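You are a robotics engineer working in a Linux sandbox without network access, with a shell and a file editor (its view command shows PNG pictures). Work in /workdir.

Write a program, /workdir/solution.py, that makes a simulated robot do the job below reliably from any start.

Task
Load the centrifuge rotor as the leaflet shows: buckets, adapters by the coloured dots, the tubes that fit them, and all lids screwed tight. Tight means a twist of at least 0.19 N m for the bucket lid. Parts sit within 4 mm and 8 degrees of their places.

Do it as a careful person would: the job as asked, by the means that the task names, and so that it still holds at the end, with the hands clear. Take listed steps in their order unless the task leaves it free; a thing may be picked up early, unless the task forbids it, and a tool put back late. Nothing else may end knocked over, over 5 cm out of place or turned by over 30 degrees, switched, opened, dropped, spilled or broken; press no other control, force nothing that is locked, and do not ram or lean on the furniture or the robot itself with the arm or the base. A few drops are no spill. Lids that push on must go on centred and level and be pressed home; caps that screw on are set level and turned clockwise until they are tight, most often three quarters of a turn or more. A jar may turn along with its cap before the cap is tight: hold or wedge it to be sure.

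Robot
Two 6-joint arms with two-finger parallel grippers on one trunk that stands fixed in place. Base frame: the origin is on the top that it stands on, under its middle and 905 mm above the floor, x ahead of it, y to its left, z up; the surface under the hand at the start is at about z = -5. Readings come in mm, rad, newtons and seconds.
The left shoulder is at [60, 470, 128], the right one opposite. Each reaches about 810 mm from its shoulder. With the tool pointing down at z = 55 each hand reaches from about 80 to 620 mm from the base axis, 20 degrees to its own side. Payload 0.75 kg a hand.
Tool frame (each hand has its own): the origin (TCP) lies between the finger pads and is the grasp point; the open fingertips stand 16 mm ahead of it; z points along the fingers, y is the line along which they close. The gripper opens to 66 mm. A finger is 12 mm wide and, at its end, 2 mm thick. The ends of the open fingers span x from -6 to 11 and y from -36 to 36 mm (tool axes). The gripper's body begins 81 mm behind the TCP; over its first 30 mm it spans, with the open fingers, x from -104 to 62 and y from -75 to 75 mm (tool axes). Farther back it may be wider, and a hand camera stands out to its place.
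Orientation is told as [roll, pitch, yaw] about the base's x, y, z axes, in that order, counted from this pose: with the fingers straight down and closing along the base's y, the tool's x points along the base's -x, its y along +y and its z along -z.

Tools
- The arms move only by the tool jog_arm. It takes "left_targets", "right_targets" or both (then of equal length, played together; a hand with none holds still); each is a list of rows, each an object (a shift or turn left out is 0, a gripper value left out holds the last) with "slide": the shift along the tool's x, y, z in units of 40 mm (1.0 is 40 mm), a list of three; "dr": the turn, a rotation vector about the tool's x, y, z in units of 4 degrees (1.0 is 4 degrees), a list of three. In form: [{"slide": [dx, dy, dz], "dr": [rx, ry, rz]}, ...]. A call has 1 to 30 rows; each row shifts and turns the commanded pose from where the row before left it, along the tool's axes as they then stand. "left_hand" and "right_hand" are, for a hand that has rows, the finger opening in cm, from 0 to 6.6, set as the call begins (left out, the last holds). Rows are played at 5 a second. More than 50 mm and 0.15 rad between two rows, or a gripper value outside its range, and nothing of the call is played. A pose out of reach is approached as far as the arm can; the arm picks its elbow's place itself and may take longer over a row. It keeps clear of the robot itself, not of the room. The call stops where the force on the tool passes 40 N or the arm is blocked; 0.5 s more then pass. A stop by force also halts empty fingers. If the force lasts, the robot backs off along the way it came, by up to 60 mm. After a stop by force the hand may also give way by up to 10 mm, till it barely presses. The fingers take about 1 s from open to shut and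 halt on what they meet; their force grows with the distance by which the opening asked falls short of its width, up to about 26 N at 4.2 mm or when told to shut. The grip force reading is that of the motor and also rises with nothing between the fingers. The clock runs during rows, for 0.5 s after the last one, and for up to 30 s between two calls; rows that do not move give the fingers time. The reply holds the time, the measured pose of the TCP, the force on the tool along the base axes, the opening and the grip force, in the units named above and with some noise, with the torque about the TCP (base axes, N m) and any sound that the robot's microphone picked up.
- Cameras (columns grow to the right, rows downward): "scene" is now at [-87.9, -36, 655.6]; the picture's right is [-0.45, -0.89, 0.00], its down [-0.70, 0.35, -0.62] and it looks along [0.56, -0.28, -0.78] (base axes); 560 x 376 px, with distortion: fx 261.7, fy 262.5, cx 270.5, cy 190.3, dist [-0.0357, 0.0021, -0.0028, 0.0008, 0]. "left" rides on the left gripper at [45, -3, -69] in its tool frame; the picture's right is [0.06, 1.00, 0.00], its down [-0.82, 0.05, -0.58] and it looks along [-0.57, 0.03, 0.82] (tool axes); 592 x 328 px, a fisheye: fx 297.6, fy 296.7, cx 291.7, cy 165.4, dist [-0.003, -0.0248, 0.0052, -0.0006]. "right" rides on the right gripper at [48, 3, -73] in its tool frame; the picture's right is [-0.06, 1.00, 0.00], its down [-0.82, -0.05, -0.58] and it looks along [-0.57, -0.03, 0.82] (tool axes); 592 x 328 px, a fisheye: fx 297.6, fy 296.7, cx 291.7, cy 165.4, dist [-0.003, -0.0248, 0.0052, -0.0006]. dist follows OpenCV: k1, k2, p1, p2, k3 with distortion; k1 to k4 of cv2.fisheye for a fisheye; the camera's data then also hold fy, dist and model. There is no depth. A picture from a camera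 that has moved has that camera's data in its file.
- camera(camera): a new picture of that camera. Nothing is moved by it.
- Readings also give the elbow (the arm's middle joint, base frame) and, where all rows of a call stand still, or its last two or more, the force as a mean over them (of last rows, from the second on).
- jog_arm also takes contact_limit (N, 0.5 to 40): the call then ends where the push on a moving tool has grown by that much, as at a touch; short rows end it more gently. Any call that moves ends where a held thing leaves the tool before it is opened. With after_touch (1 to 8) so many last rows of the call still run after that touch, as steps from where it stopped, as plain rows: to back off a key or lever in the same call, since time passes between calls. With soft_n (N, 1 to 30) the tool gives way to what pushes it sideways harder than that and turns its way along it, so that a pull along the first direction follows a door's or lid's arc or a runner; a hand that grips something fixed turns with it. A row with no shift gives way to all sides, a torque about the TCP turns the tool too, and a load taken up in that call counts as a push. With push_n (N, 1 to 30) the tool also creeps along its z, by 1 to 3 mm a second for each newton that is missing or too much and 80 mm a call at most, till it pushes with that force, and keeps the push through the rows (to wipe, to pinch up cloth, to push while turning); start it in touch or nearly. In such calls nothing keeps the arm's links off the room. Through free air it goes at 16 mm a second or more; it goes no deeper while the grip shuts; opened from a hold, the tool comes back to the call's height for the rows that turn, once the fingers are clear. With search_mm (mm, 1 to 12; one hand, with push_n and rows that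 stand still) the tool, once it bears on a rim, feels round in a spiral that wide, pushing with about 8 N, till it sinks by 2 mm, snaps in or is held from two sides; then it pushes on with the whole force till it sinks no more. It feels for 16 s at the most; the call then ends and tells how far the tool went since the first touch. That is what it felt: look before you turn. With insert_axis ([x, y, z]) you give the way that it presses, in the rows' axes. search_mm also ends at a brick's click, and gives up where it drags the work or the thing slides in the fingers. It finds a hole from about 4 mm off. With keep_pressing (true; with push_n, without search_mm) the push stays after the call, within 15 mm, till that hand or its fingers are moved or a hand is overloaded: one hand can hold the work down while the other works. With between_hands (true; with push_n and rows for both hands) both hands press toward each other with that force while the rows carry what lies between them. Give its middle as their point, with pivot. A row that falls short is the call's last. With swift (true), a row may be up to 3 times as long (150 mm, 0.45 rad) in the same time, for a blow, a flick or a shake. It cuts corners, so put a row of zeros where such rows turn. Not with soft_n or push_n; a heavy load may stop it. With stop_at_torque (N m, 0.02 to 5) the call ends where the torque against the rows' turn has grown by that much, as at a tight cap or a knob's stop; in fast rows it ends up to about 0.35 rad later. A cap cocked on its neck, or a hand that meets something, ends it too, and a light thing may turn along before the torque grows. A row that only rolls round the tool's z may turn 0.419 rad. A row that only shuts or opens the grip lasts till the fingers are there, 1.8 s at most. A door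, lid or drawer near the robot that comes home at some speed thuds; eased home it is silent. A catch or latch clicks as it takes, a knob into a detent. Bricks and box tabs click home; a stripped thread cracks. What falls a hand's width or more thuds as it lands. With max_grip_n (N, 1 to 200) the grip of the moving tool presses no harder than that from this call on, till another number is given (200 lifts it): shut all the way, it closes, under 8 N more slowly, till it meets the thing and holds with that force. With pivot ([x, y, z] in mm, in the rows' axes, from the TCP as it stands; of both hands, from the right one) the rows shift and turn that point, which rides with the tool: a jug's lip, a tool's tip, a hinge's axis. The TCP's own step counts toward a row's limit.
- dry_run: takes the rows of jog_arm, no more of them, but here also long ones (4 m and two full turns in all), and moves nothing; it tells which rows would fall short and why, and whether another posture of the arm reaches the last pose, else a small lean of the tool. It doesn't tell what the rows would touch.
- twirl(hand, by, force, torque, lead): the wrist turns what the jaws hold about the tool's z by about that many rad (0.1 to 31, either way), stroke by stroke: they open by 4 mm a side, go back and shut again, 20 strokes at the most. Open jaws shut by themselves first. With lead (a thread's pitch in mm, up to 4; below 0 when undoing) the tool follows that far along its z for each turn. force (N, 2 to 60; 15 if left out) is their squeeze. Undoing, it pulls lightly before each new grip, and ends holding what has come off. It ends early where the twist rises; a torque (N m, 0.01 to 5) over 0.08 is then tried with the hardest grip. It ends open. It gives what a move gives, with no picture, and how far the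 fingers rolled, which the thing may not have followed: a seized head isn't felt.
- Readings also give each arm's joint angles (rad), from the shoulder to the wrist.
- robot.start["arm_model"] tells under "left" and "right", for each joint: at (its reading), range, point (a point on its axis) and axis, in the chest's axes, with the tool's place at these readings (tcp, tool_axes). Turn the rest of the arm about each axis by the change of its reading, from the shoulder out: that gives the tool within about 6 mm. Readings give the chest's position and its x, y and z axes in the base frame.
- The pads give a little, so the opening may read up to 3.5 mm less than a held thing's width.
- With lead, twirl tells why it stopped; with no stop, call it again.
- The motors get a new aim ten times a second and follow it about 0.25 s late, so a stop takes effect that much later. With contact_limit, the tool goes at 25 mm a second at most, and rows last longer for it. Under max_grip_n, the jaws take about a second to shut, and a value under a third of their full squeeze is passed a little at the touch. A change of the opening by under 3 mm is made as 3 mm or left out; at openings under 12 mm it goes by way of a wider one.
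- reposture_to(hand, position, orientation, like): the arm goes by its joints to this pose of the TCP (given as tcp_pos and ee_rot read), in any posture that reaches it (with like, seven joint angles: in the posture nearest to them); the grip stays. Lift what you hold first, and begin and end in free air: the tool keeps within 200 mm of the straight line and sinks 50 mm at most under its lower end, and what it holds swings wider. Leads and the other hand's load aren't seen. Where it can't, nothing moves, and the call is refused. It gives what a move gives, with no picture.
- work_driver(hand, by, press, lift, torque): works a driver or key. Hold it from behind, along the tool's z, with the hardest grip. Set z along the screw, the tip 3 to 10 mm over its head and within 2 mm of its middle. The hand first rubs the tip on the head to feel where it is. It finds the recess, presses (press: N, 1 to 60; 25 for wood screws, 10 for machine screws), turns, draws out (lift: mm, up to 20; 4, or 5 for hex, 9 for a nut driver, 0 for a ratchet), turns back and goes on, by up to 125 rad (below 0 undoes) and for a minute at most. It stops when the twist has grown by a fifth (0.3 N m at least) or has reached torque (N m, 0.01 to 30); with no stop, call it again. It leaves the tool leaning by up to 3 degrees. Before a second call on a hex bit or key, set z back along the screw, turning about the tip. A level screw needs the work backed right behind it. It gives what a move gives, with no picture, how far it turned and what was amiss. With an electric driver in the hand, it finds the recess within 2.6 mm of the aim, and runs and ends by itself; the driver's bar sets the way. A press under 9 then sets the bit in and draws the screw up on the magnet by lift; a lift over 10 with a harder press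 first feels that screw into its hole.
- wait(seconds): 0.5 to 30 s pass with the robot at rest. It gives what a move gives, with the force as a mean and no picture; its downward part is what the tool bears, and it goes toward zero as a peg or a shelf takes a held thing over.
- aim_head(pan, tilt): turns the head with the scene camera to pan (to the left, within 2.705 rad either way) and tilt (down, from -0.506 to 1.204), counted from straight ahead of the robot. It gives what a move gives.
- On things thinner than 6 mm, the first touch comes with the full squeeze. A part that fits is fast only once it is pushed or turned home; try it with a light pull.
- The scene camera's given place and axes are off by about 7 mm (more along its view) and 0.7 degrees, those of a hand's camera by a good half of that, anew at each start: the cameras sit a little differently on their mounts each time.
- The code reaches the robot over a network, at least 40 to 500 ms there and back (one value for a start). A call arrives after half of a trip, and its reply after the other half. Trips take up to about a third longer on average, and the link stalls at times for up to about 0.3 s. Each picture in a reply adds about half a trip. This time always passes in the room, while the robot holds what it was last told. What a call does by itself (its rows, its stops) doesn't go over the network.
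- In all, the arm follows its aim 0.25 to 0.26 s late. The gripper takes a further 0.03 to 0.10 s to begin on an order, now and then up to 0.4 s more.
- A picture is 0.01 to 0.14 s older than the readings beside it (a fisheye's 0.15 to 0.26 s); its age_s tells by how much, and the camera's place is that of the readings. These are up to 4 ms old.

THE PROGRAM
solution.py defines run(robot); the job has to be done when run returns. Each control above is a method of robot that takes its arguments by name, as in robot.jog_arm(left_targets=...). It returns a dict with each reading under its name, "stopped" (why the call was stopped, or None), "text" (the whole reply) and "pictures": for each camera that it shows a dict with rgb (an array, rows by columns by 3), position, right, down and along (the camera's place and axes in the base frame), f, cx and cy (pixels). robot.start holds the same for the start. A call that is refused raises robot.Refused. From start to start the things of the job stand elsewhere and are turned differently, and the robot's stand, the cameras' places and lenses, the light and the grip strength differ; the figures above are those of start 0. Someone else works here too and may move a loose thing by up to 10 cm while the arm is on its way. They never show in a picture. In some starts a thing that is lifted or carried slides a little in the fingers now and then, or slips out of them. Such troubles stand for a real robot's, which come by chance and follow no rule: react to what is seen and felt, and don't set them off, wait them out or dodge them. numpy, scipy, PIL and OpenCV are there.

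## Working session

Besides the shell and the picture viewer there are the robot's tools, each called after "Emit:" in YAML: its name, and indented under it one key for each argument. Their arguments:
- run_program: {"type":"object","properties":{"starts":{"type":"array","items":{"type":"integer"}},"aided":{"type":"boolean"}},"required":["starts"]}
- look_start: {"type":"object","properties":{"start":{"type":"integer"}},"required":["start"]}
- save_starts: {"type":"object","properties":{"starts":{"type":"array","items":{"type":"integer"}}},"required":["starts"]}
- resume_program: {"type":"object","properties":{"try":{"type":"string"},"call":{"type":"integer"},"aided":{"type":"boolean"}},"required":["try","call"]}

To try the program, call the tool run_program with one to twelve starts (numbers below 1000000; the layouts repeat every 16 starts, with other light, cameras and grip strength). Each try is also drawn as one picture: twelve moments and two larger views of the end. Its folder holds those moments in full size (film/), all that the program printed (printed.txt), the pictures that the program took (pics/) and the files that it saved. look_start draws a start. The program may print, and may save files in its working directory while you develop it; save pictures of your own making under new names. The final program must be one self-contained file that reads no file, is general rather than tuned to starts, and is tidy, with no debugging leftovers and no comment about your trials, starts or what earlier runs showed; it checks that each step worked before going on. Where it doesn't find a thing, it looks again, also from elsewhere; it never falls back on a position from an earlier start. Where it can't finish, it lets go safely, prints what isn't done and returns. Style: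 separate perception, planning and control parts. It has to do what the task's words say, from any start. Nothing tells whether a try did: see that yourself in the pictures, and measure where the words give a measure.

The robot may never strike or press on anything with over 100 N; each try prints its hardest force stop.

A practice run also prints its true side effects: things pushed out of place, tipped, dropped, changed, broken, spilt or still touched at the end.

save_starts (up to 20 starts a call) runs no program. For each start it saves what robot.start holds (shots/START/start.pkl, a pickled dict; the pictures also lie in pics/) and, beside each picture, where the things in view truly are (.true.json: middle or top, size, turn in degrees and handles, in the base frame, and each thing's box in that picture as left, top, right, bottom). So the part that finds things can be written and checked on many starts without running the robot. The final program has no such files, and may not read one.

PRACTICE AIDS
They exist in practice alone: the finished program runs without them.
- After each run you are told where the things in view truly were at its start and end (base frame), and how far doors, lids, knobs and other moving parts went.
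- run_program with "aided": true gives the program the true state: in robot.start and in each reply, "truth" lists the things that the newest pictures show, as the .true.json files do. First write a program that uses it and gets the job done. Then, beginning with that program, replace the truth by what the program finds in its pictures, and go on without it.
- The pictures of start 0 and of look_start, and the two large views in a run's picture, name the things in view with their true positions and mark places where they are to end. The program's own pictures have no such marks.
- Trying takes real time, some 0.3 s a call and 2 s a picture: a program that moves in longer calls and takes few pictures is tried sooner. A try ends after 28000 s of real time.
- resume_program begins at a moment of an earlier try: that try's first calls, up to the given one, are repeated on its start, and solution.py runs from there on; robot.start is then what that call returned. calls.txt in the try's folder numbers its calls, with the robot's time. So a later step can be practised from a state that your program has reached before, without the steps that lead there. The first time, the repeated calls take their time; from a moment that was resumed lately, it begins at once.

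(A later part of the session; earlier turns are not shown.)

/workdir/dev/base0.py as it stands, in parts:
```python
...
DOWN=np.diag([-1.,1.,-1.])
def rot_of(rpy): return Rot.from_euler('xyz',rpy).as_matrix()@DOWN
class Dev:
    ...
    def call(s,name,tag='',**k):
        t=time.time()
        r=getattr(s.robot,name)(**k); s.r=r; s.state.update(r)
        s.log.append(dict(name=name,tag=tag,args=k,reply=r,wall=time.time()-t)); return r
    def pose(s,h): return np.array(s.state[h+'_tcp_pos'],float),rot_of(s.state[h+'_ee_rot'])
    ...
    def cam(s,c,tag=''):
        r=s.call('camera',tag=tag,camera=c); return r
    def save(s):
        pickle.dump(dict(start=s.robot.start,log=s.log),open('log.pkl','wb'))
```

View /workdir/runs/003_start0/film.png

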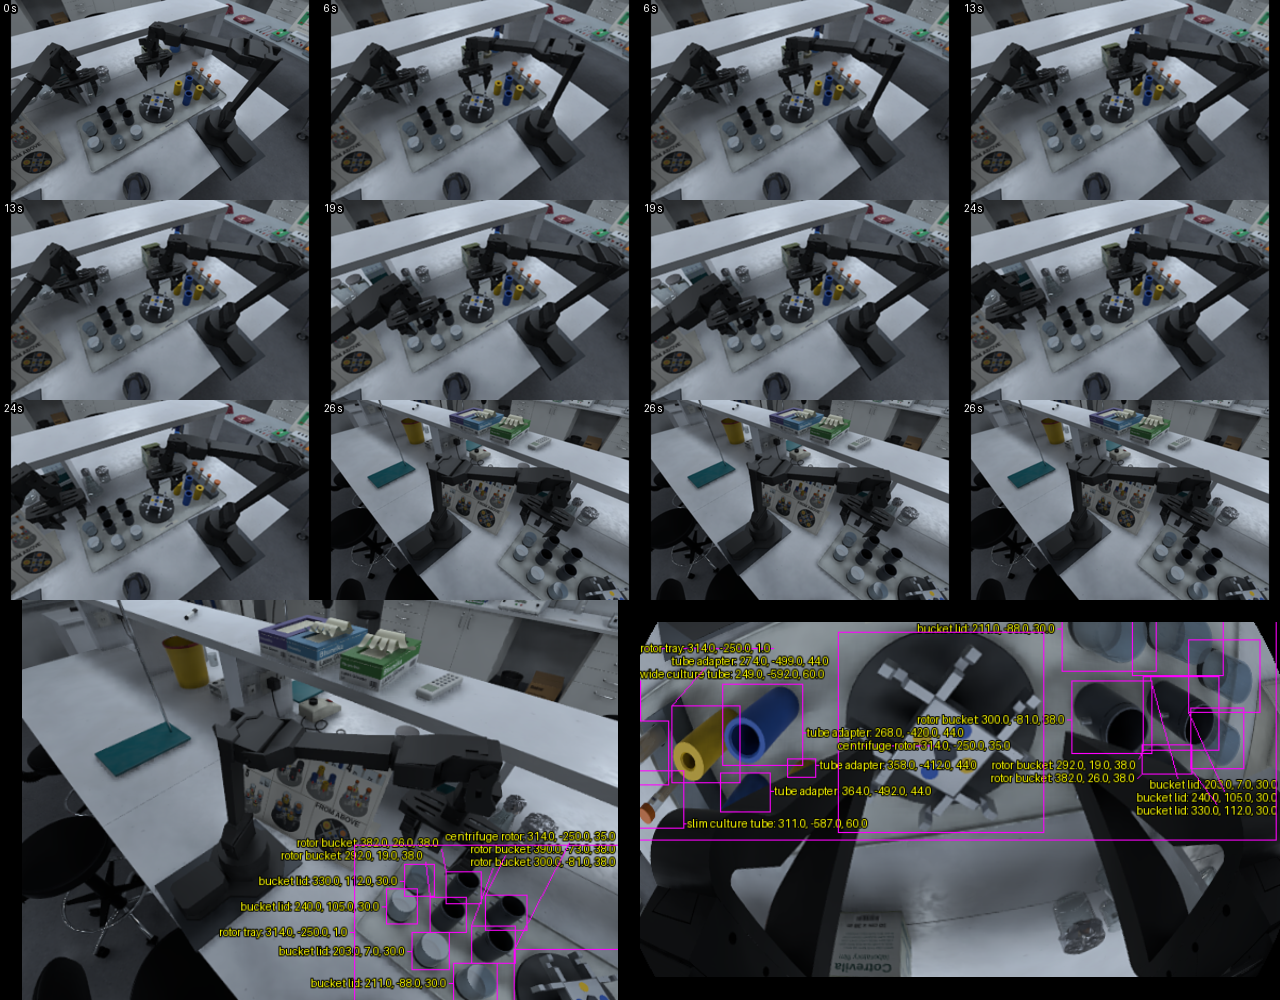

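```bash
cd /workdir; cat > dev/mont.py <<'E'
import sys,numpy as np,cv2
def mont(ims,out,cols=2,scale=1.5,gamma=0.7,labels=None):
    o=[]
    for i,a in enumerate(ims):
        if isinstance(a,str): lab=a.split('/')[-1]; a=cv2.imread(a)[...,::-1]
        else: lab=str(i)
        if labels: lab=str(labels[i])
        a=(255*(a/255.)**gamma).astype(np.uint8)
        a=cv2.resize(a,None,fx=scale,fy=scale,interpolation=cv2.INTER_CUBIC if scale>=1 else cv2.INTER_AREA)
        cv2.putText(a,lab,(4,14),0,0.5,(255,255,0),1); o.append(a)
    H=max(a.shape[0] for a in o);W=max(a.shape[1] for a in o)
    M=np.zeros((H*((len(o)+cols-1)//cols),W*cols,3),np.uint8)
    for i,a in enumerate(o): M[i//cols*H:i//cols*H+a.shape[0],i%cols*W:i%cols*W+a.shape[1]]=a
    cv2.imwrite(out,M[...,::-1])
if __name__=='__main__':
    mont(sys.argv[4:],sys.argv[1],int(sys.argv[2]),float(sys.argv[3]))
E
P=runs/003_start0/pics; python3 dev/mont.py tmp/a.png 2 1.6 $P/010_right.png $P/012_right.png $P/014_right.png $P/016_right.png;  python3 dev/mont.py tmp/b.png 2 1.6 $P/020_left.png $P/022_left.png $P/024_left.png $P/028_left.png
```

```text
(no output)
```

View /workdir/tmp/a.png

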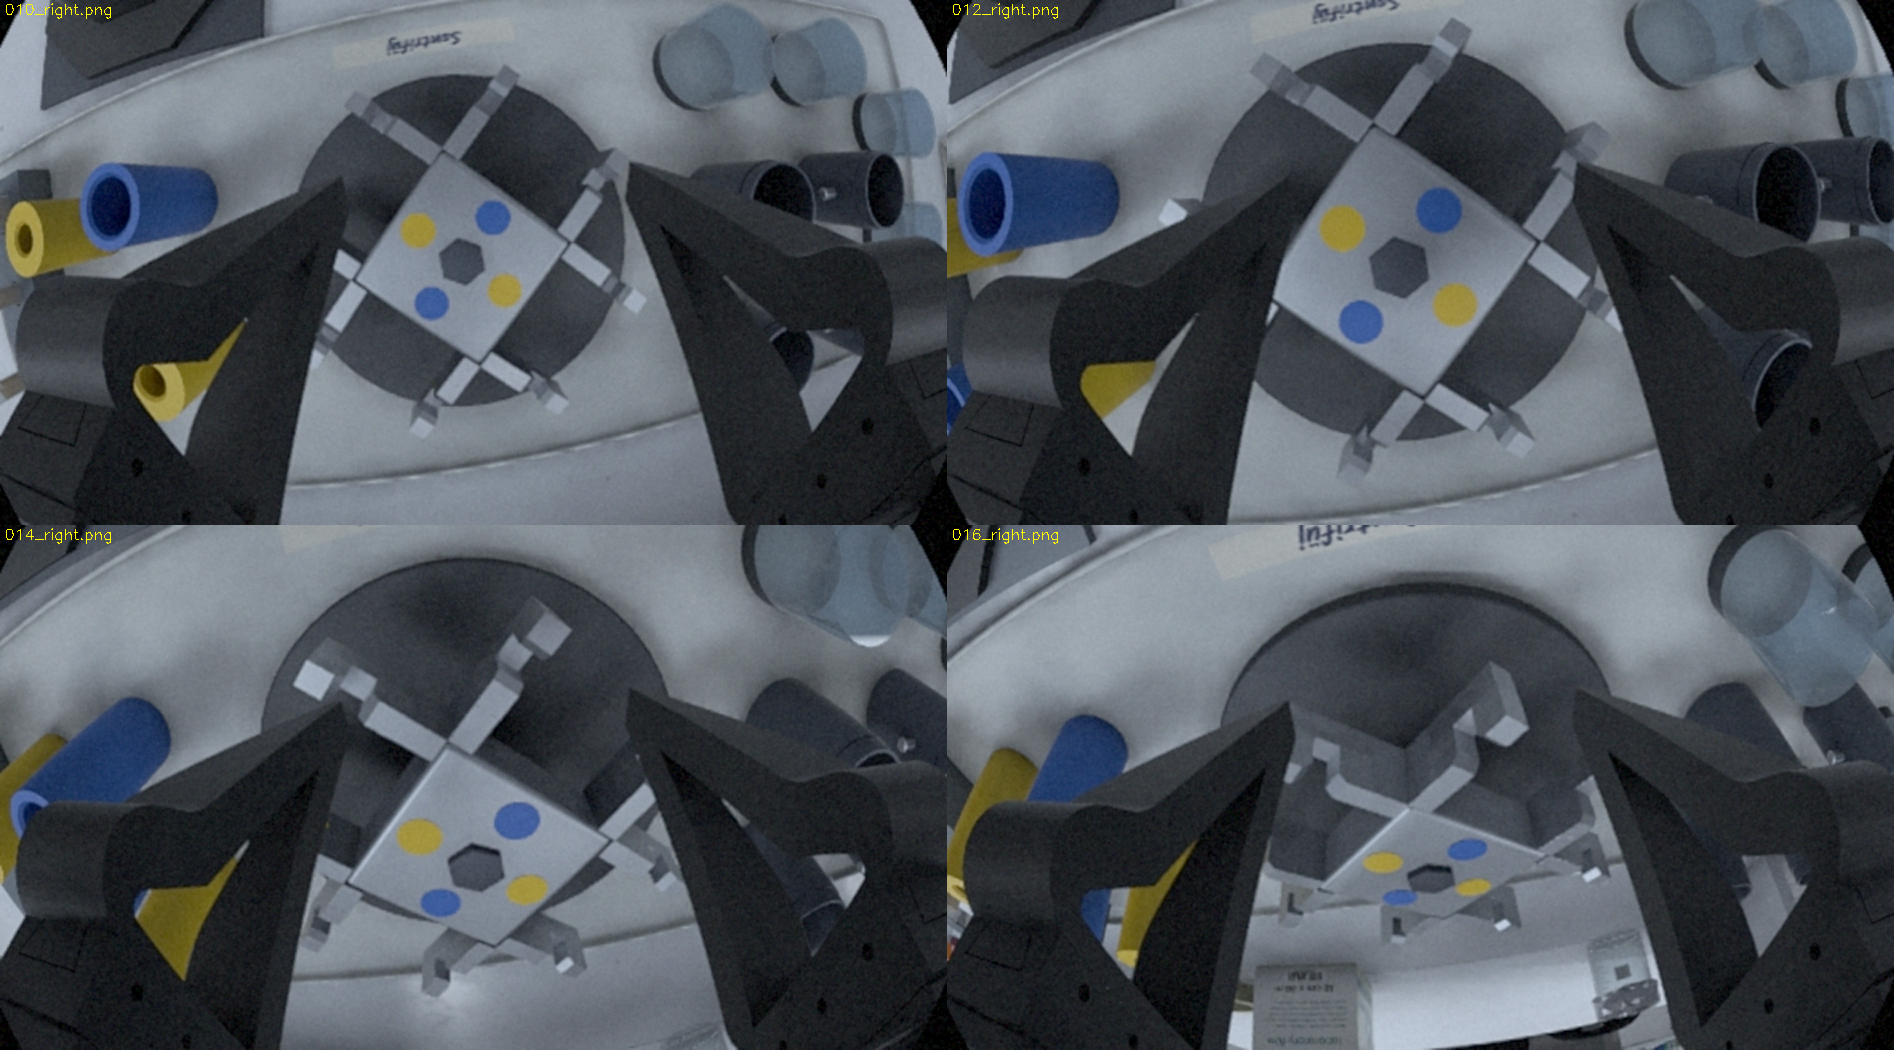

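View /workdir/tmp/b.png

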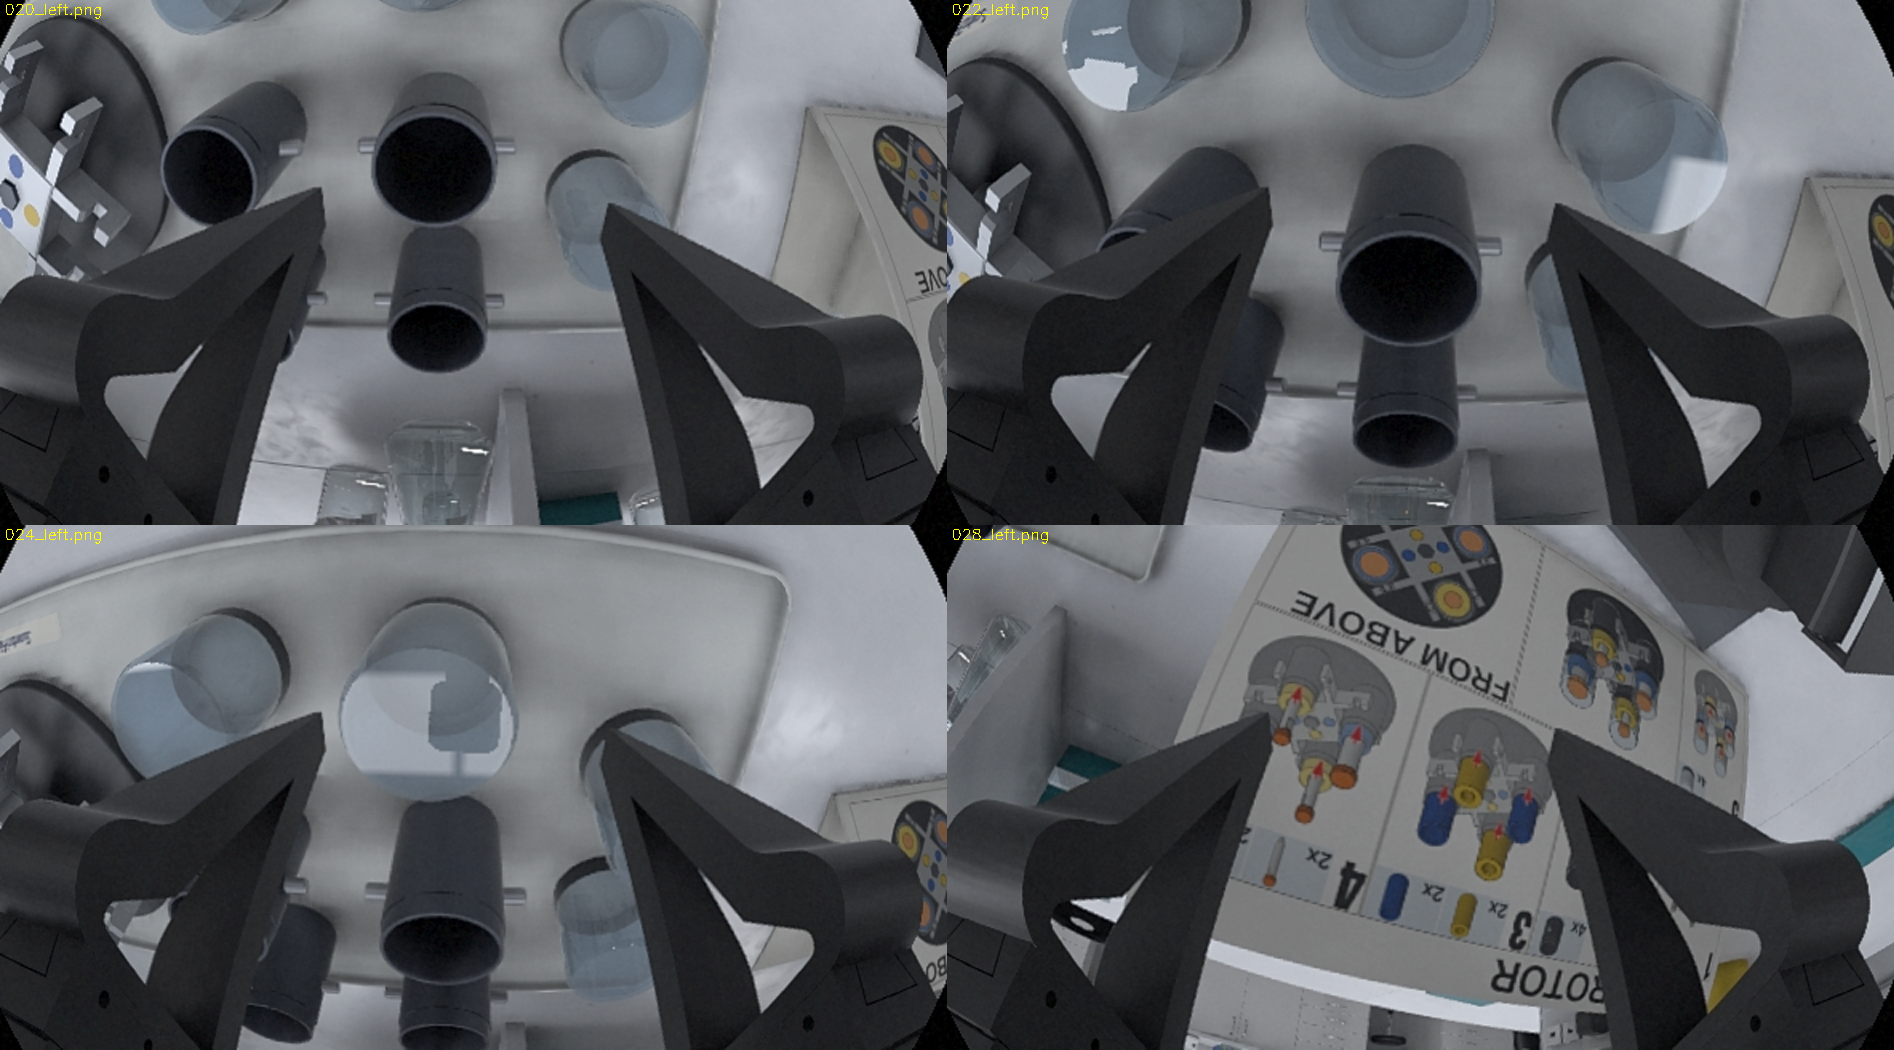

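```bash
cd /workdir; cat > tmp/c.py <<'E'
import sys; sys.path.insert(0,'dev')
from base0 import *
from mont import mont
ims=[]
for i in [0,1,2,3,4,5,6,7,8,10,11,12,13,14,15]:
    d=pickle.load(open(f'shots/{i}/start.pkl','rb'))
    s=''
    for h in ['left','right']:
        p=d['pictures'][h]; R=rot_of(d[h+'_ee_rot']); t=np.array(d[h+'_tcp_pos'])
        s+=f"{(R.T@(p['position']-t)).round(1)} {R.T@p['right']} {R.T@p['along']} {p['cx']} {p['cy']} {p['dist'][0]}| "
    print(i,s)
    ims.append(d['pictures']['right']['rgb'])
mont(ims,'tmp/a.png',3,0.9)
E
python3 tmp/c.py
```

```text
0 [ 44.2  -2.3 -67.7] [ 0.06   0.998 -0.   ] [-0.575  0.035  0.817] 291.7 165.4 -0.003| [ 46.7   2.5 -73.7] [-0.059  0.998 -0.   ] [-0.576 -0.034  0.817] 291.7 165.4 -0.003| 
1 [ 47.3  -2.5 -72.3] [0.06  0.998 0.   ] [-0.575  0.034  0.818] 291.7 165.4 -0.003| [ 46.7   2.4 -73.7] [-0.062  0.998 -0.001] [-0.574 -0.035  0.818] 291.7 165.4 -0.003| 
2 [ 47.3  -2.4 -72.4] [ 0.061  0.998 -0.001] [-0.573  0.036  0.819] 291.7 165.4 -0.003| [ 46.8   2.2 -73.6] [-0.059  0.998 -0.001] [-0.574 -0.033  0.818] 291.7 165.4 -0.003| 
3 [ 47.5  -2.2 -72.4] [0.059 0.998 0.001] [-0.573  0.033  0.819] 291.7 165.4 -0.003| [ 46.8   2.4 -73.6] [-0.06   0.998  0.   ] [-0.574 -0.034  0.818] 291.7 165.4 -0.003| 
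4 [ 47.4  -2.4 -72.6] [ 0.06   0.998 -0.   ] [-0.574  0.034  0.818] 291.7 165.4 -0.003| [ 46.5   2.4 -73.8] [-0.06   0.998  0.002] [-0.574 -0.036  0.818] 291.7 165.4 -0.003| 
5 [ 47.4  -2.5 -72.3] [0.06  0.998 0.   ] [-0.574  0.034  0.818] 291.7 165.4 -0.003| [ 46.7   2.2 -73.8] [-0.061  0.998 -0.   ] [-0.575 -0.035  0.818] 291.7 165.4 -0.003| 
6 [ 47.3  -2.5 -72.3] [ 0.061  0.998 -0.001] [-0.574  0.036  0.818] 291.7 165.4 -0.003| [ 46.7   2.4 -73.5] [-0.06   0.998 -0.001] [-0.575 -0.034  0.818] 291.7 165.4 -0.003| 
7 [ 47.2  -2.3 -72.6] [ 0.06   0.998 -0.   ] [-0.573  0.035  0.819] 291.7 165.4 -0.003| [ 46.8   2.6 -73.7] [-0.058  0.998 -0.002] [-0.574 -0.032  0.819] 291.7 165.4 -0.003| 
8 [ 47.4  -2.6 -72.4] [ 0.06   0.998 -0.002] [-0.574  0.036  0.818] 291.7 165.4 -0.003| [ 46.7   2.5 -73.4] [-0.06   0.998 -0.   ] [-0.574 -0.035  0.818] 291.7 165.4 -0.003| 
10 [ 47.6  -2.6 -72.5] [0.06  0.998 0.001] [-0.573  0.033  0.819] 291.7 165.4 -0.003| [ 46.9   2.4 -73.8] [-0.061  0.998  0.002] [-0.572 -0.037  0.819] 291.7 165.4 -0.003| 
11 [ 47.1  -2.4 -72.3] [0.06  0.998 0.002] [-0.574  0.033  0.818] 291.7 165.4 -0.003| [ 46.8   2.4 -73.7] [-0.061  0.998 -0.001] [-0.573 -0.035  0.819] 291.7 165.4 -0.003| 
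12 [ 47.3  -2.2 -72.4] [0.059 0.998 0.   ] [-0.574  0.034  0.818] 291.7 165.4 -0.003| [ 46.8   2.3 -73.4] [-0.061  0.998 -0.001] [-0.575 -0.034  0.818] 291.7 165.4 -0.003| 
13 [ 47.4  -2.5 -72.8] [0.061 0.998 0.   ] [-0.574  0.035  0.818] 291.7 165.4 -0.003| [ 46.6   2.5 -73.4] [-0.059  0.998  0.001] [-0.575 -0.034  0.818] 291.7 165.4 -0.003| 
14 [ 47.1  -2.5 -72.2] [0.061 0.998 0.   ] [-0.573  0.035  0.819] 291.7 165.4 -0.003| [ 46.9   2.4 -73.6] [-0.06   0.998 -0.001] [-0.575 -0.034  0.818] 291.7 165.4 -0.003| 
15 [ 47.7  -2.5 -72.4] [0.06  0.998 0.001] [-0.575  0.033  0.818] 291.7 165.4 -0.003| [ 47.    2.2 -73.7] [-0.06   0.998  0.003] [-0.574 -0.037  0.818] 291.7 165.4 -0.003| 
```

View /workdir/tmp/a.png

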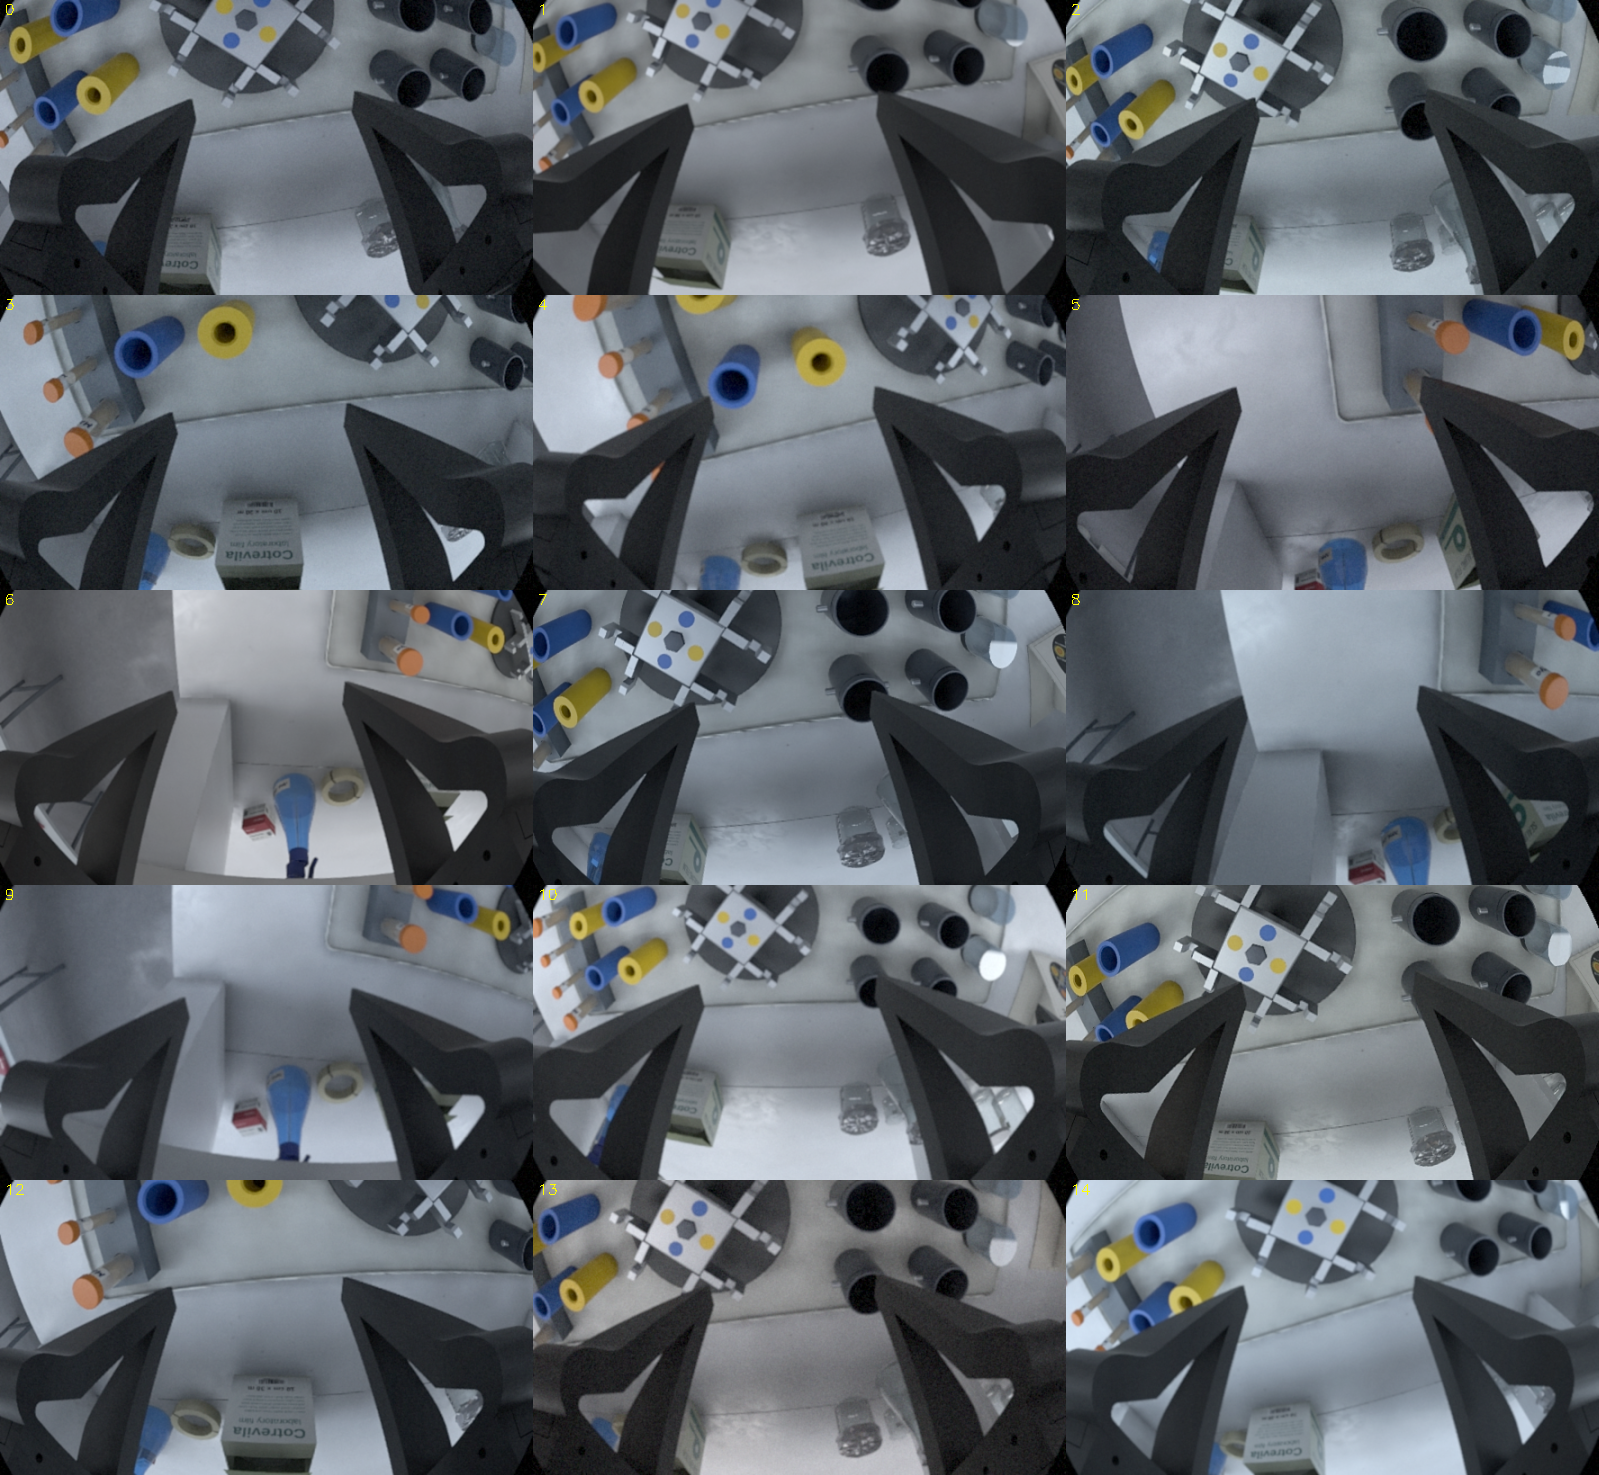

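```bash
cd /workdir; cat > dev/kin0.py <<'E'
def rx(a): c,s=np.cos(a),np.sin(a); return np.array([[1,0,0],[0,c,-s],[0,s,c]])
def ry(a): c,s=np.cos(a),np.sin(a); return np.array([[c,0,s],[0,1,0],[-s,0,c]])
def rz(a): c,s=np.cos(a),np.sin(a); return np.array([[c,-s,0],[s,c,0],[0,0,1]])
FL=np.array([[0,0,1],[0,1,0],[-1,0,0.]])
def sh(h): return np.array([60,470 if h=='left' else -470,128.])
def qread(h,j):
    s=-1 if h=='left' else 1
    return np.array([s*j[0],j[1],j[3],s*j[4],j[5],s*j[6]])
def fk(h,q,L=199.7):
    R2=rz(q[0])@ry(q[1]); e=sh(h)+R2@[59.55,0,300]; R3=R2@ry(q[2]-np.pi/2); w=e+R3@[300,0,0]
    R=R3@rx(q[3])@ry(q[4])@rx(q[5])@FL
    return w+R[:,2]*L,R
def ik(h,p,R,L=199.7):
    w=p-R[:,2]*L-sh(h); a=np.arctan2(w[1],w[0]); r=np.hypot(w[0],w[1]); d=np.hypot(r,w[2]); U=np.hypot(59.55,300); b=np.arctan2(59.55,300)
    c=(d*d-U*U-300**2)/(2*U*300)
    if abs(c)>1: return None
    el=np.arccos(c); q2=np.arctan2(r,w[2])-np.arctan2(300*np.sin(el),U+300*np.cos(el))-b; q3=el+b
    M=(rz(a)@ry(q2+q3-np.pi/2)).T@R@FL.T
    return np.array([a,q2,q3,np.arctan2(M[1,0],-M[2,0]),np.arccos(M[0,0]),np.arctan2(M[0,1],M[0,2])])
E
cat > tmp/c.py <<'E'
exec(open('dev/base0.py').read());exec(open('dev/kin0.py').read())
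L=pickle.load(open('runs/003_start0/log.pkl','rb'))
for e in L['log']:
    r=e['reply']
    if 'time' not in r: continue
    for h in ['left','right']:
        if h+'_targets' not in e['args']: continue
        q=qread(h,r[h+'_joint angles']); p,R=fk(h,q); P=np.array(r[h+'_tcp_pos']); RR=rot_of(r[h+'_ee_rot'])
        print(h,(p-P).round(1),Rot.from_matrix(R@RR.T).as_rotvec(),ik(h,P,RR)-q,r[h+'_wrist_force'],r[h+'_wrist_torque'])
print(L['log'][4]['reply']['truth'][:2], [t['name'] for t in L['log'][8]['reply']['truth']])
E
python3 tmp/c.py
```

```text
right [-0.4  0.1  0.1] [-0.     0.002  0.002] [-0.    -0.     0.001 -0.001 -0.002  0.001] [10.2, 8.4, 4.7] [-0.23, 0.15, 0.03]
right [0.1 0.3 0.4] [ 0.001  0.    -0.   ] [ 0.    -0.001  0.002 -0.001 -0.001  0.   ] [10.1, 9.4, 5.5] [-0.23, 0.14, 0.01]
right [0.1 0.3 0.4] [ 0.001  0.    -0.   ] [ 0.    -0.001  0.002 -0.001 -0.001  0.   ] [10.0, 8.2, 4.8] [-0.27, 0.18, 0.0]
right [0.1 0.3 0.4] [ 0.001  0.    -0.   ] [ 0.    -0.001  0.002 -0.001 -0.001  0.   ] [10.4, 9.0, 4.6] [-0.25, 0.18, 0.02]
right [-0.1 -0.3 -0.5] [-0.  0.  0.] [ 0.     0.    -0.002 -0.     0.001  0.001] [8.4, 8.7, 3.9] [-0.11, 0.19, 0.0]
right [-0.2  0.2  0.1] [-0.001  0.     0.001] [-0.001 -0.     0.001  0.    -0.001 -0.   ] [-10.1, -6.5, -3.5] [0.02, -0.24, -0.07]
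right [0.2 0.1 0.5] [ 0.002 -0.001 -0.   ] [ 0.001  0.001  0.001 -0.001  0.     0.001] [0.7, 0.6, 5.0] [-0.24, 0.14, 0.07]
right [ 0.2 -0.1 -0.1] [ 0.001 -0.001  0.001] [ 0.001  0.    -0.001 -0.     0.001  0.002] [8.3, 8.4, -0.1] [-0.14, 0.2, 0.01]
right [-0.  -0.2  0.1] [0.    0.001 0.001] [ 0.001  0.001 -0.    -0.001  0.     0.002] [4.9, 10.5, -1.2] [-0.21, 0.11, -0.11]
right [-0.1 -0.1 -0.2] [-0.     0.001 -0.   ] [ 0.001  0.    -0.001 -0.001 -0.     0.   ] [-6.2, -6.4, -7.0] [0.1, -0.28, -0.04]
left [-0.6 -0.2  0.1] [-0.     0.    -0.002] [ 0.001  0.    -0.001  0.     0.    -0.001] [9.5, -18.7, 4.3] [0.3, 0.06, -0.01]
left [-0.3  0.1  0. ] [-0.    -0.001 -0.001] [ 0.001  0.001 -0.002 -0.     0.001 -0.001] [7.8, -15.9, 2.5] [0.32, 0.02, -0.04]
left [-0.4 -0.1  0.2] [-0.001 -0.     0.001] [ 0.001  0.001 -0.001  0.     0.001  0.001] [5.0, -16.9, 0.1] [0.29, 0.17, -0.01]
left [ 0.3 -0.3 -0.3] [-0.     0.002 -0.002] [-0.001 -0.001  0.001  0.002  0.    -0.003] [-1.0, 4.2, -7.0] [-0.27, 0.0, 0.01]
left [-0.2 -0.4 -0.2] [ 0.     0.003 -0.001] [-0.    -0.001  0.001  0.002 -0.001 -0.001] [4.4, -8.1, 4.9] [-0.26, -0.09, 0.01]
left [-0.7  0.1  0. ] [-0.     0.001 -0.002] [ 0.001  0.001 -0.001  0.001 -0.    -0.001] [-5.3, 12.4, -8.4] [-0.22, -0.19, 0.05]
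[{'name': 'rotor bucket', 'centre': [300.0, -81.0, 38.0], 'size': [52.0, 72.0, 78.0], 'yaw': 5.0, 'tilt': 0, 'foot_top_z': [-1.0, 77.0]}, {'name': 'tube adapter', 'centre': [268.0, -420.0, 44.0], 'size': [43.0, 43.0, 90.0], 'yaw': -85.0, 'tilt': 0, 'foot_top_z': [-1.0, 89.0]}] ['rotor bucket', 'tube adapter', 'wide culture tube', 'rotor bucket', 'tube adapter', 'slim culture tube', 'rotor bucket', 'tube adapter', 'wide culture tube', 'rotor bucket', 'tube adapter', 'slim culture tube', 'bucket lid', 'bucket lid', 'bucket lid', 'bucket lid']
```

```bash
cd /workdir; cat > dev/e2.py <<'E'
class Dev2(Dev):
    def __init__(s,robot):
        super().__init__(robot); s.cmd={h:s.pose(h) for h in ('left','right')}
    def go(s,h,p,R,step=30,**k):
        p=np.array(p,float); R=rot_of(R) if np.size(R)==3 else R
        rows=s.rows(*s.cmd[h],p,R,step,0.14)
        for i in range(0,len(rows),30): r=s.call('jog_arm',**{h+'_targets':rows[i:i+30]},**k)
        s.cmd[h]=(p,R); s.log[-1]['cmd']=(h,p,R)
        if r['stopped']: print('STOP',r['stopped'])
        return r
def run(robot):
    d=Dev2(robot); T=robot.start['truth']; rng=np.random.default_rng(1)
    B=[t for t in T if t['name']=='rotor bucket']; yaw=np.radians(B[0]['yaw'])
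    rotor=np.array(B[0]['centre'])+rz(yaw)@[0,-170,0]; print(rotor)
    try:
        for h in ('left','right'):
            s=1 if h=='left' else -1
            p,R=d.cmd[h]; d.go(h,[p[0],p[1],310],[0,0,0]); d.go(h,[250,s*430,310],[0,0,0])
        d.call('aim_head',pan=float(np.arctan2(rotor[1],rotor[0]+90)),tilt=1.0); d.cam('scene')
        d.call('aim_head',pan=0,tilt=0.9); d.cam('scene')
        d.call('aim_head',pan=0.5,tilt=0.8); d.cam('scene')
        d.call('aim_head',pan=float(np.arctan2(rotor[1],rotor[0]+90)),tilt=1.0)
        for h in ('left','right'):
            s=1 if h=='left' else -1
            d.go(h,[250,s*250,310],[0,0,0])
            d.go(h,[150,s*170,170],[0,0.5,-s*1.3])
            for w in (5.2,4.0,2.0,0,6.6):
                d.call('jog_arm',**{h+'_targets':[{}]*3,h+'_hand':w}); d.cam(h,'fingers')
            d.go(h,[200,s*170,220],[0,0,0])
            n=0; qo=None
            for k in range(20000):
                tgt=rotor+[0,0,30] if rng.random()<0.6 else np.array(T[rng.integers(16)]['centre'])
                R=rz(rng.uniform(-2.2,2.2))@ry(rng.uniform(-0.3,0.5))@rx(rng.uniform(-0.25,0.25))@DOWN
                al=R@[-0.57+rng.uniform(0,0.35),rng.uniform(-.15,.15),0.82]; c=tgt-al*rng.uniform(130,300); p=c-R@[47,0,-73]
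                q=ik(h,p,R)
                if q is None or q[2]<0.5 or p[2]<(120 if np.linalg.norm(p[:2]-rotor[:2])<90 else 155) or p[0]>400 or p[0]<130 or p[1]>300 or abs(q[5])>2.6 or q[4]>2.1 or p[2]>260: continue
                if qo is not None and abs(q[5]-qo[5])>1.5: continue
                p0,R0=d.cmd[h]
                if min(p0[2],p[2])<155 and np.linalg.norm((p0-p)[:2])>80: d.go(h,[p0[0],p0[1],max(160,p0[2])],R0); d.go(h,[p[0],p[1],max(160,p[2])],R)
                d.go(h,p,R); d.call('wait',seconds=0.5); d.cam(h,'view'); qo=q; n+=1
                if n==36: break
            d.go(h,[d.cmd[h][0][0],d.cmd[h][0][1],200],d.cmd[h][1])
            p=np.array([300,s*150,200.]); d.go(h,p,[0,0,0])
            for ax in range(3):
                for st in [1.5]*8+[-1.5]*8:
                    p[ax]+=st; d.go(h,p,[0,0,0]); d.log[-1]['tag']='step'
            d.go(h,[250,s*250,310],[0,0,0]); d.go(h,[250,s*430,310],[0,0,0])
    finally: d.save()
E
cat dev/base0.py dev/kin0.py dev/e2.py > solution.py
```

```text
(no output)
```

Emit:
run_program:
  starts: [0,6,8]
  aided: true

```text
start 0: the program ran to its end; ended at 374 s after 363 calls; force stops 0; side effects: none; picture: runs/004_start0/film.png
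truly, at the start (base frame, mm): rotor bucket middle [300.0, -81.0, 38.0], turned 5.0 degrees; tube adapter middle [268.0, -420.0, 44.0], turned -85.0 degrees; wide culture tube middle [249.0, -592.0, 60.0], turned -85.0 degrees; rotor bucket middle [292.0, 19.0, 38.0], turned 5.0 degrees; tube adapter middle [358.0, -412.0, 44.0], turned -85.0 degrees; slim culture tube middle [311.0, -587.0, 60.0], turned -85.0 degrees; rotor bucket middle [390.0, -73.0, 38.0], turned 5.0 degrees; tube adapter middle [364.0, -492.0, 44.0], turned -85.0 degrees; wide culture tube middle [434.0, -577.0, 60.0], turned -85.0 degrees; rotor bucket middle [382.0, 26.0, 38.0], turned 5.0 degrees; tube adapter middle [274.0, -499.0, 44.0], turned -85.0 degrees; slim culture tube middle [372.0, -582.0, 60.0], turned -85.0 degrees; bucket lid middle [211.0, -88.0, 30.0], turned -85.0 degrees; bucket lid middle [203.0, 7.0, 30.0], turned -85.0 degrees; bucket lid middle [240.0, 105.0, 30.0], turned -85.0 degrees; bucket lid middle [330.0, 112.0, 30.0], turned -85.0 degrees
truly, at the end (base frame, mm): rotor bucket middle [300.0, -81.0, 38.0], turned 5.0 degrees; tube adapter middle [268.0, -420.0, 44.0], turned -85.0 degrees; wide culture tube middle [249.0, -592.0, 60.0], turned -85.0 degrees; rotor bucket middle [292.0, 19.0, 38.0], turned 5.0 degrees; tube adapter middle [358.0, -412.0, 44.0], turned -85.0 degrees; slim culture tube middle [311.0, -587.0, 60.0], turned -85.0 degrees; rotor bucket middle [390.0, -73.0, 38.0], turned 5.0 degrees; tube adapter middle [364.0, -492.0, 44.0], turned -85.0 degrees; wide culture tube middle [434.0, -577.0, 60.0], turned -85.0 degrees; rotor bucket middle [381.0, 22.0, 38.0], turned -6.0 degrees; tube adapter middle [274.0, -499.0, 44.0], turned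 -85.0 degrees; slim culture tube middle [372.0, -582.0, 60.0], turned -85.0 degrees; bucket lid middle [211.0, -88.0, 30.0], turned -85.0 degrees; bucket lid middle [203.0, 7.0, 30.0], turned -85.0 degrees; bucket lid middle [240.0, 105.0, 30.0], turned -85.0 degrees; bucket lid middle [330.0, 112.0, 30.0], turned -85.0 degrees
[ 314.816 -250.353   38.   ]

start 6: the program ran to its end; ended at 387 s after 381 calls; force stops 0; side effects: none; picture: runs/004_start6/film.png
truly, at the start (base frame, mm): rotor bucket middle [329.0, 213.0, 35.0], turned -8.0 degrees; tube adapter middle [224.0, -111.0, 41.0], turned -98.0 degrees; wide culture tube middle [169.0, -275.0, 57.0], turned -98.0 degrees; rotor bucket middle [342.0, 312.0, 35.0], turned -8.0 degrees; tube adapter middle [314.0, -123.0, 41.0], turned -98.0 degrees; slim culture tube middle [230.0, -283.0, 57.0], turned -98.0 degrees; rotor bucket middle [418.0, 201.0, 35.0], turned -8.0 degrees; tube adapter middle [303.0, -202.0, 41.0], turned -98.0 degrees; wide culture tube middle [353.0, -300.0, 57.0], turned -98.0 degrees; rotor bucket middle [431.0, 300.0, 35.0], turned -8.0 degrees; tube adapter middle [214.0, -190.0, 41.0], turned -98.0 degrees; slim culture tube middle [292.0, -292.0, 57.0], turned -98.0 degrees; bucket lid middle [240.0, 225.0, 27.0], turned -98.0 degrees; bucket lid middle [252.0, 319.0, 27.0], turned -98.0 degrees; bucket lid middle [310.0, 407.0, 27.0], turned -98.0 degrees; bucket lid middle [399.0, 395.0, 27.0], turned -98.0 degrees
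truly, at the end (base frame, mm): rotor bucket middle [329.0, 213.0, 35.0], turned -8.0 degrees; tube adapter middle [224.0, -111.0, 41.0], turned -98.0 degrees; wide culture tube middle [169.0, -275.0, 57.0], turned -98.0 degrees; rotor bucket middle [342.0, 312.0, 35.0], turned -8.0 degrees; tube adapter middle [314.0, -123.0, 41.0], turned -98.0 degrees; slim culture tube middle [230.0, -283.0, 57.0], turned -98.0 degrees; rotor bucket middle [418.0, 201.0, 35.0], turned -8.0 degrees; tube adapter middle [303.0, -202.0, 41.0], turned -98.0 degrees; wide culture tube middle [353.0, -300.0, 57.0], turned -98.0 degrees; rotor bucket middle [431.0, 300.0, 35.0], turned -8.0 degrees; tube adapter middle [214.0, -190.0, 41.0], turned -98.0 degrees; slim culture tube middle [292.0, -292.0, 57.0], turned -98.0 degrees; bucket lid middle [240.0, 225.0, 27.0], turned -98.0 degrees; bucket lid middle [252.0, 319.0, 27.0], turned -98.0 degrees; bucket lid middle [310.0, 407.0, 27.0], turned -98.0 degrees; bucket lid middle [399.0, 395.0, 27.0], turned -98.0 degrees
[305.341  44.654  35.   ]

start 8: the program ran to its end; ended at 375 s after 381 calls; force stops 0; side effects: none; picture: runs/004_start8/film.png
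truly, at the start (base frame, mm): rotor bucket middle [312.0, 104.0, 39.0], turned 2.0 degrees; tube adapter middle [267.0, -234.0, 45.0], turned -88.0 degrees; wide culture tube middle [241.0, -405.0, 62.0], turned -88.0 degrees; rotor bucket middle [308.0, 204.0, 39.0], turned 2.0 degrees; tube adapter middle [357.0, -230.0, 45.0], turned -88.0 degrees; slim culture tube middle [303.0, -402.0, 62.0], turned -88.0 degrees; rotor bucket middle [402.0, 108.0, 39.0], turned 2.0 degrees; tube adapter middle [360.0, -310.0, 45.0], turned -88.0 degrees; wide culture tube middle [427.0, -397.0, 62.0], turned -88.0 degrees; rotor bucket middle [398.0, 207.0, 39.0], turned 2.0 degrees; tube adapter middle [270.0, -314.0, 45.0], turned -88.0 degrees; slim culture tube middle [365.0, -400.0, 62.0], turned -88.0 degrees; bucket lid middle [222.0, 100.0, 31.0], turned -88.0 degrees; bucket lid middle [218.0, 195.0, 31.0], turned -88.0 degrees; bucket lid middle [259.0, 292.0, 31.0], turned -88.0 degrees; bucket lid middle [349.0, 295.0, 31.0], turned -88.0 degrees
truly, at the end (base frame, mm): rotor bucket middle [312.0, 104.0, 39.0], turned 2.0 degrees; tube adapter middle [267.0, -234.0, 45.0], turned -88.0 degrees; wide culture tube middle [241.0, -405.0, 62.0], turned -88.0 degrees; rotor bucket middle [308.0, 204.0, 39.0], turned 2.0 degrees; tube adapter middle [357.0, -230.0, 45.0], turned -88.0 degrees; slim culture tube middle [303.0, -402.0, 62.0], turned -88.0 degrees; rotor bucket middle [402.0, 108.0, 39.0], turned 2.0 degrees; tube adapter middle [360.0, -310.0, 45.0], turned -88.0 degrees; wide culture tube middle [427.0, -397.0, 62.0], turned -88.0 degrees; rotor bucket middle [398.0, 207.0, 39.0], turned 2.0 degrees; tube adapter middle [270.0, -314.0, 45.0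], turned -88.0 degrees; slim culture tube middle [365.0, -400.0, 62.0], turned -88.0 degrees; bucket lid middle [222.0, 100.0, 31.0], turned -88.0 degrees; bucket lid middle [218.0, 195.0, 31.0], turned -88.0 degrees; bucket lid middle [259.0, 292.0, 31.0], turned -88.0 degrees; bucket lid middle [349.0, 295.0, 31.0], turned -88.0 degrees
[317.933 -65.896  39.   ]
```

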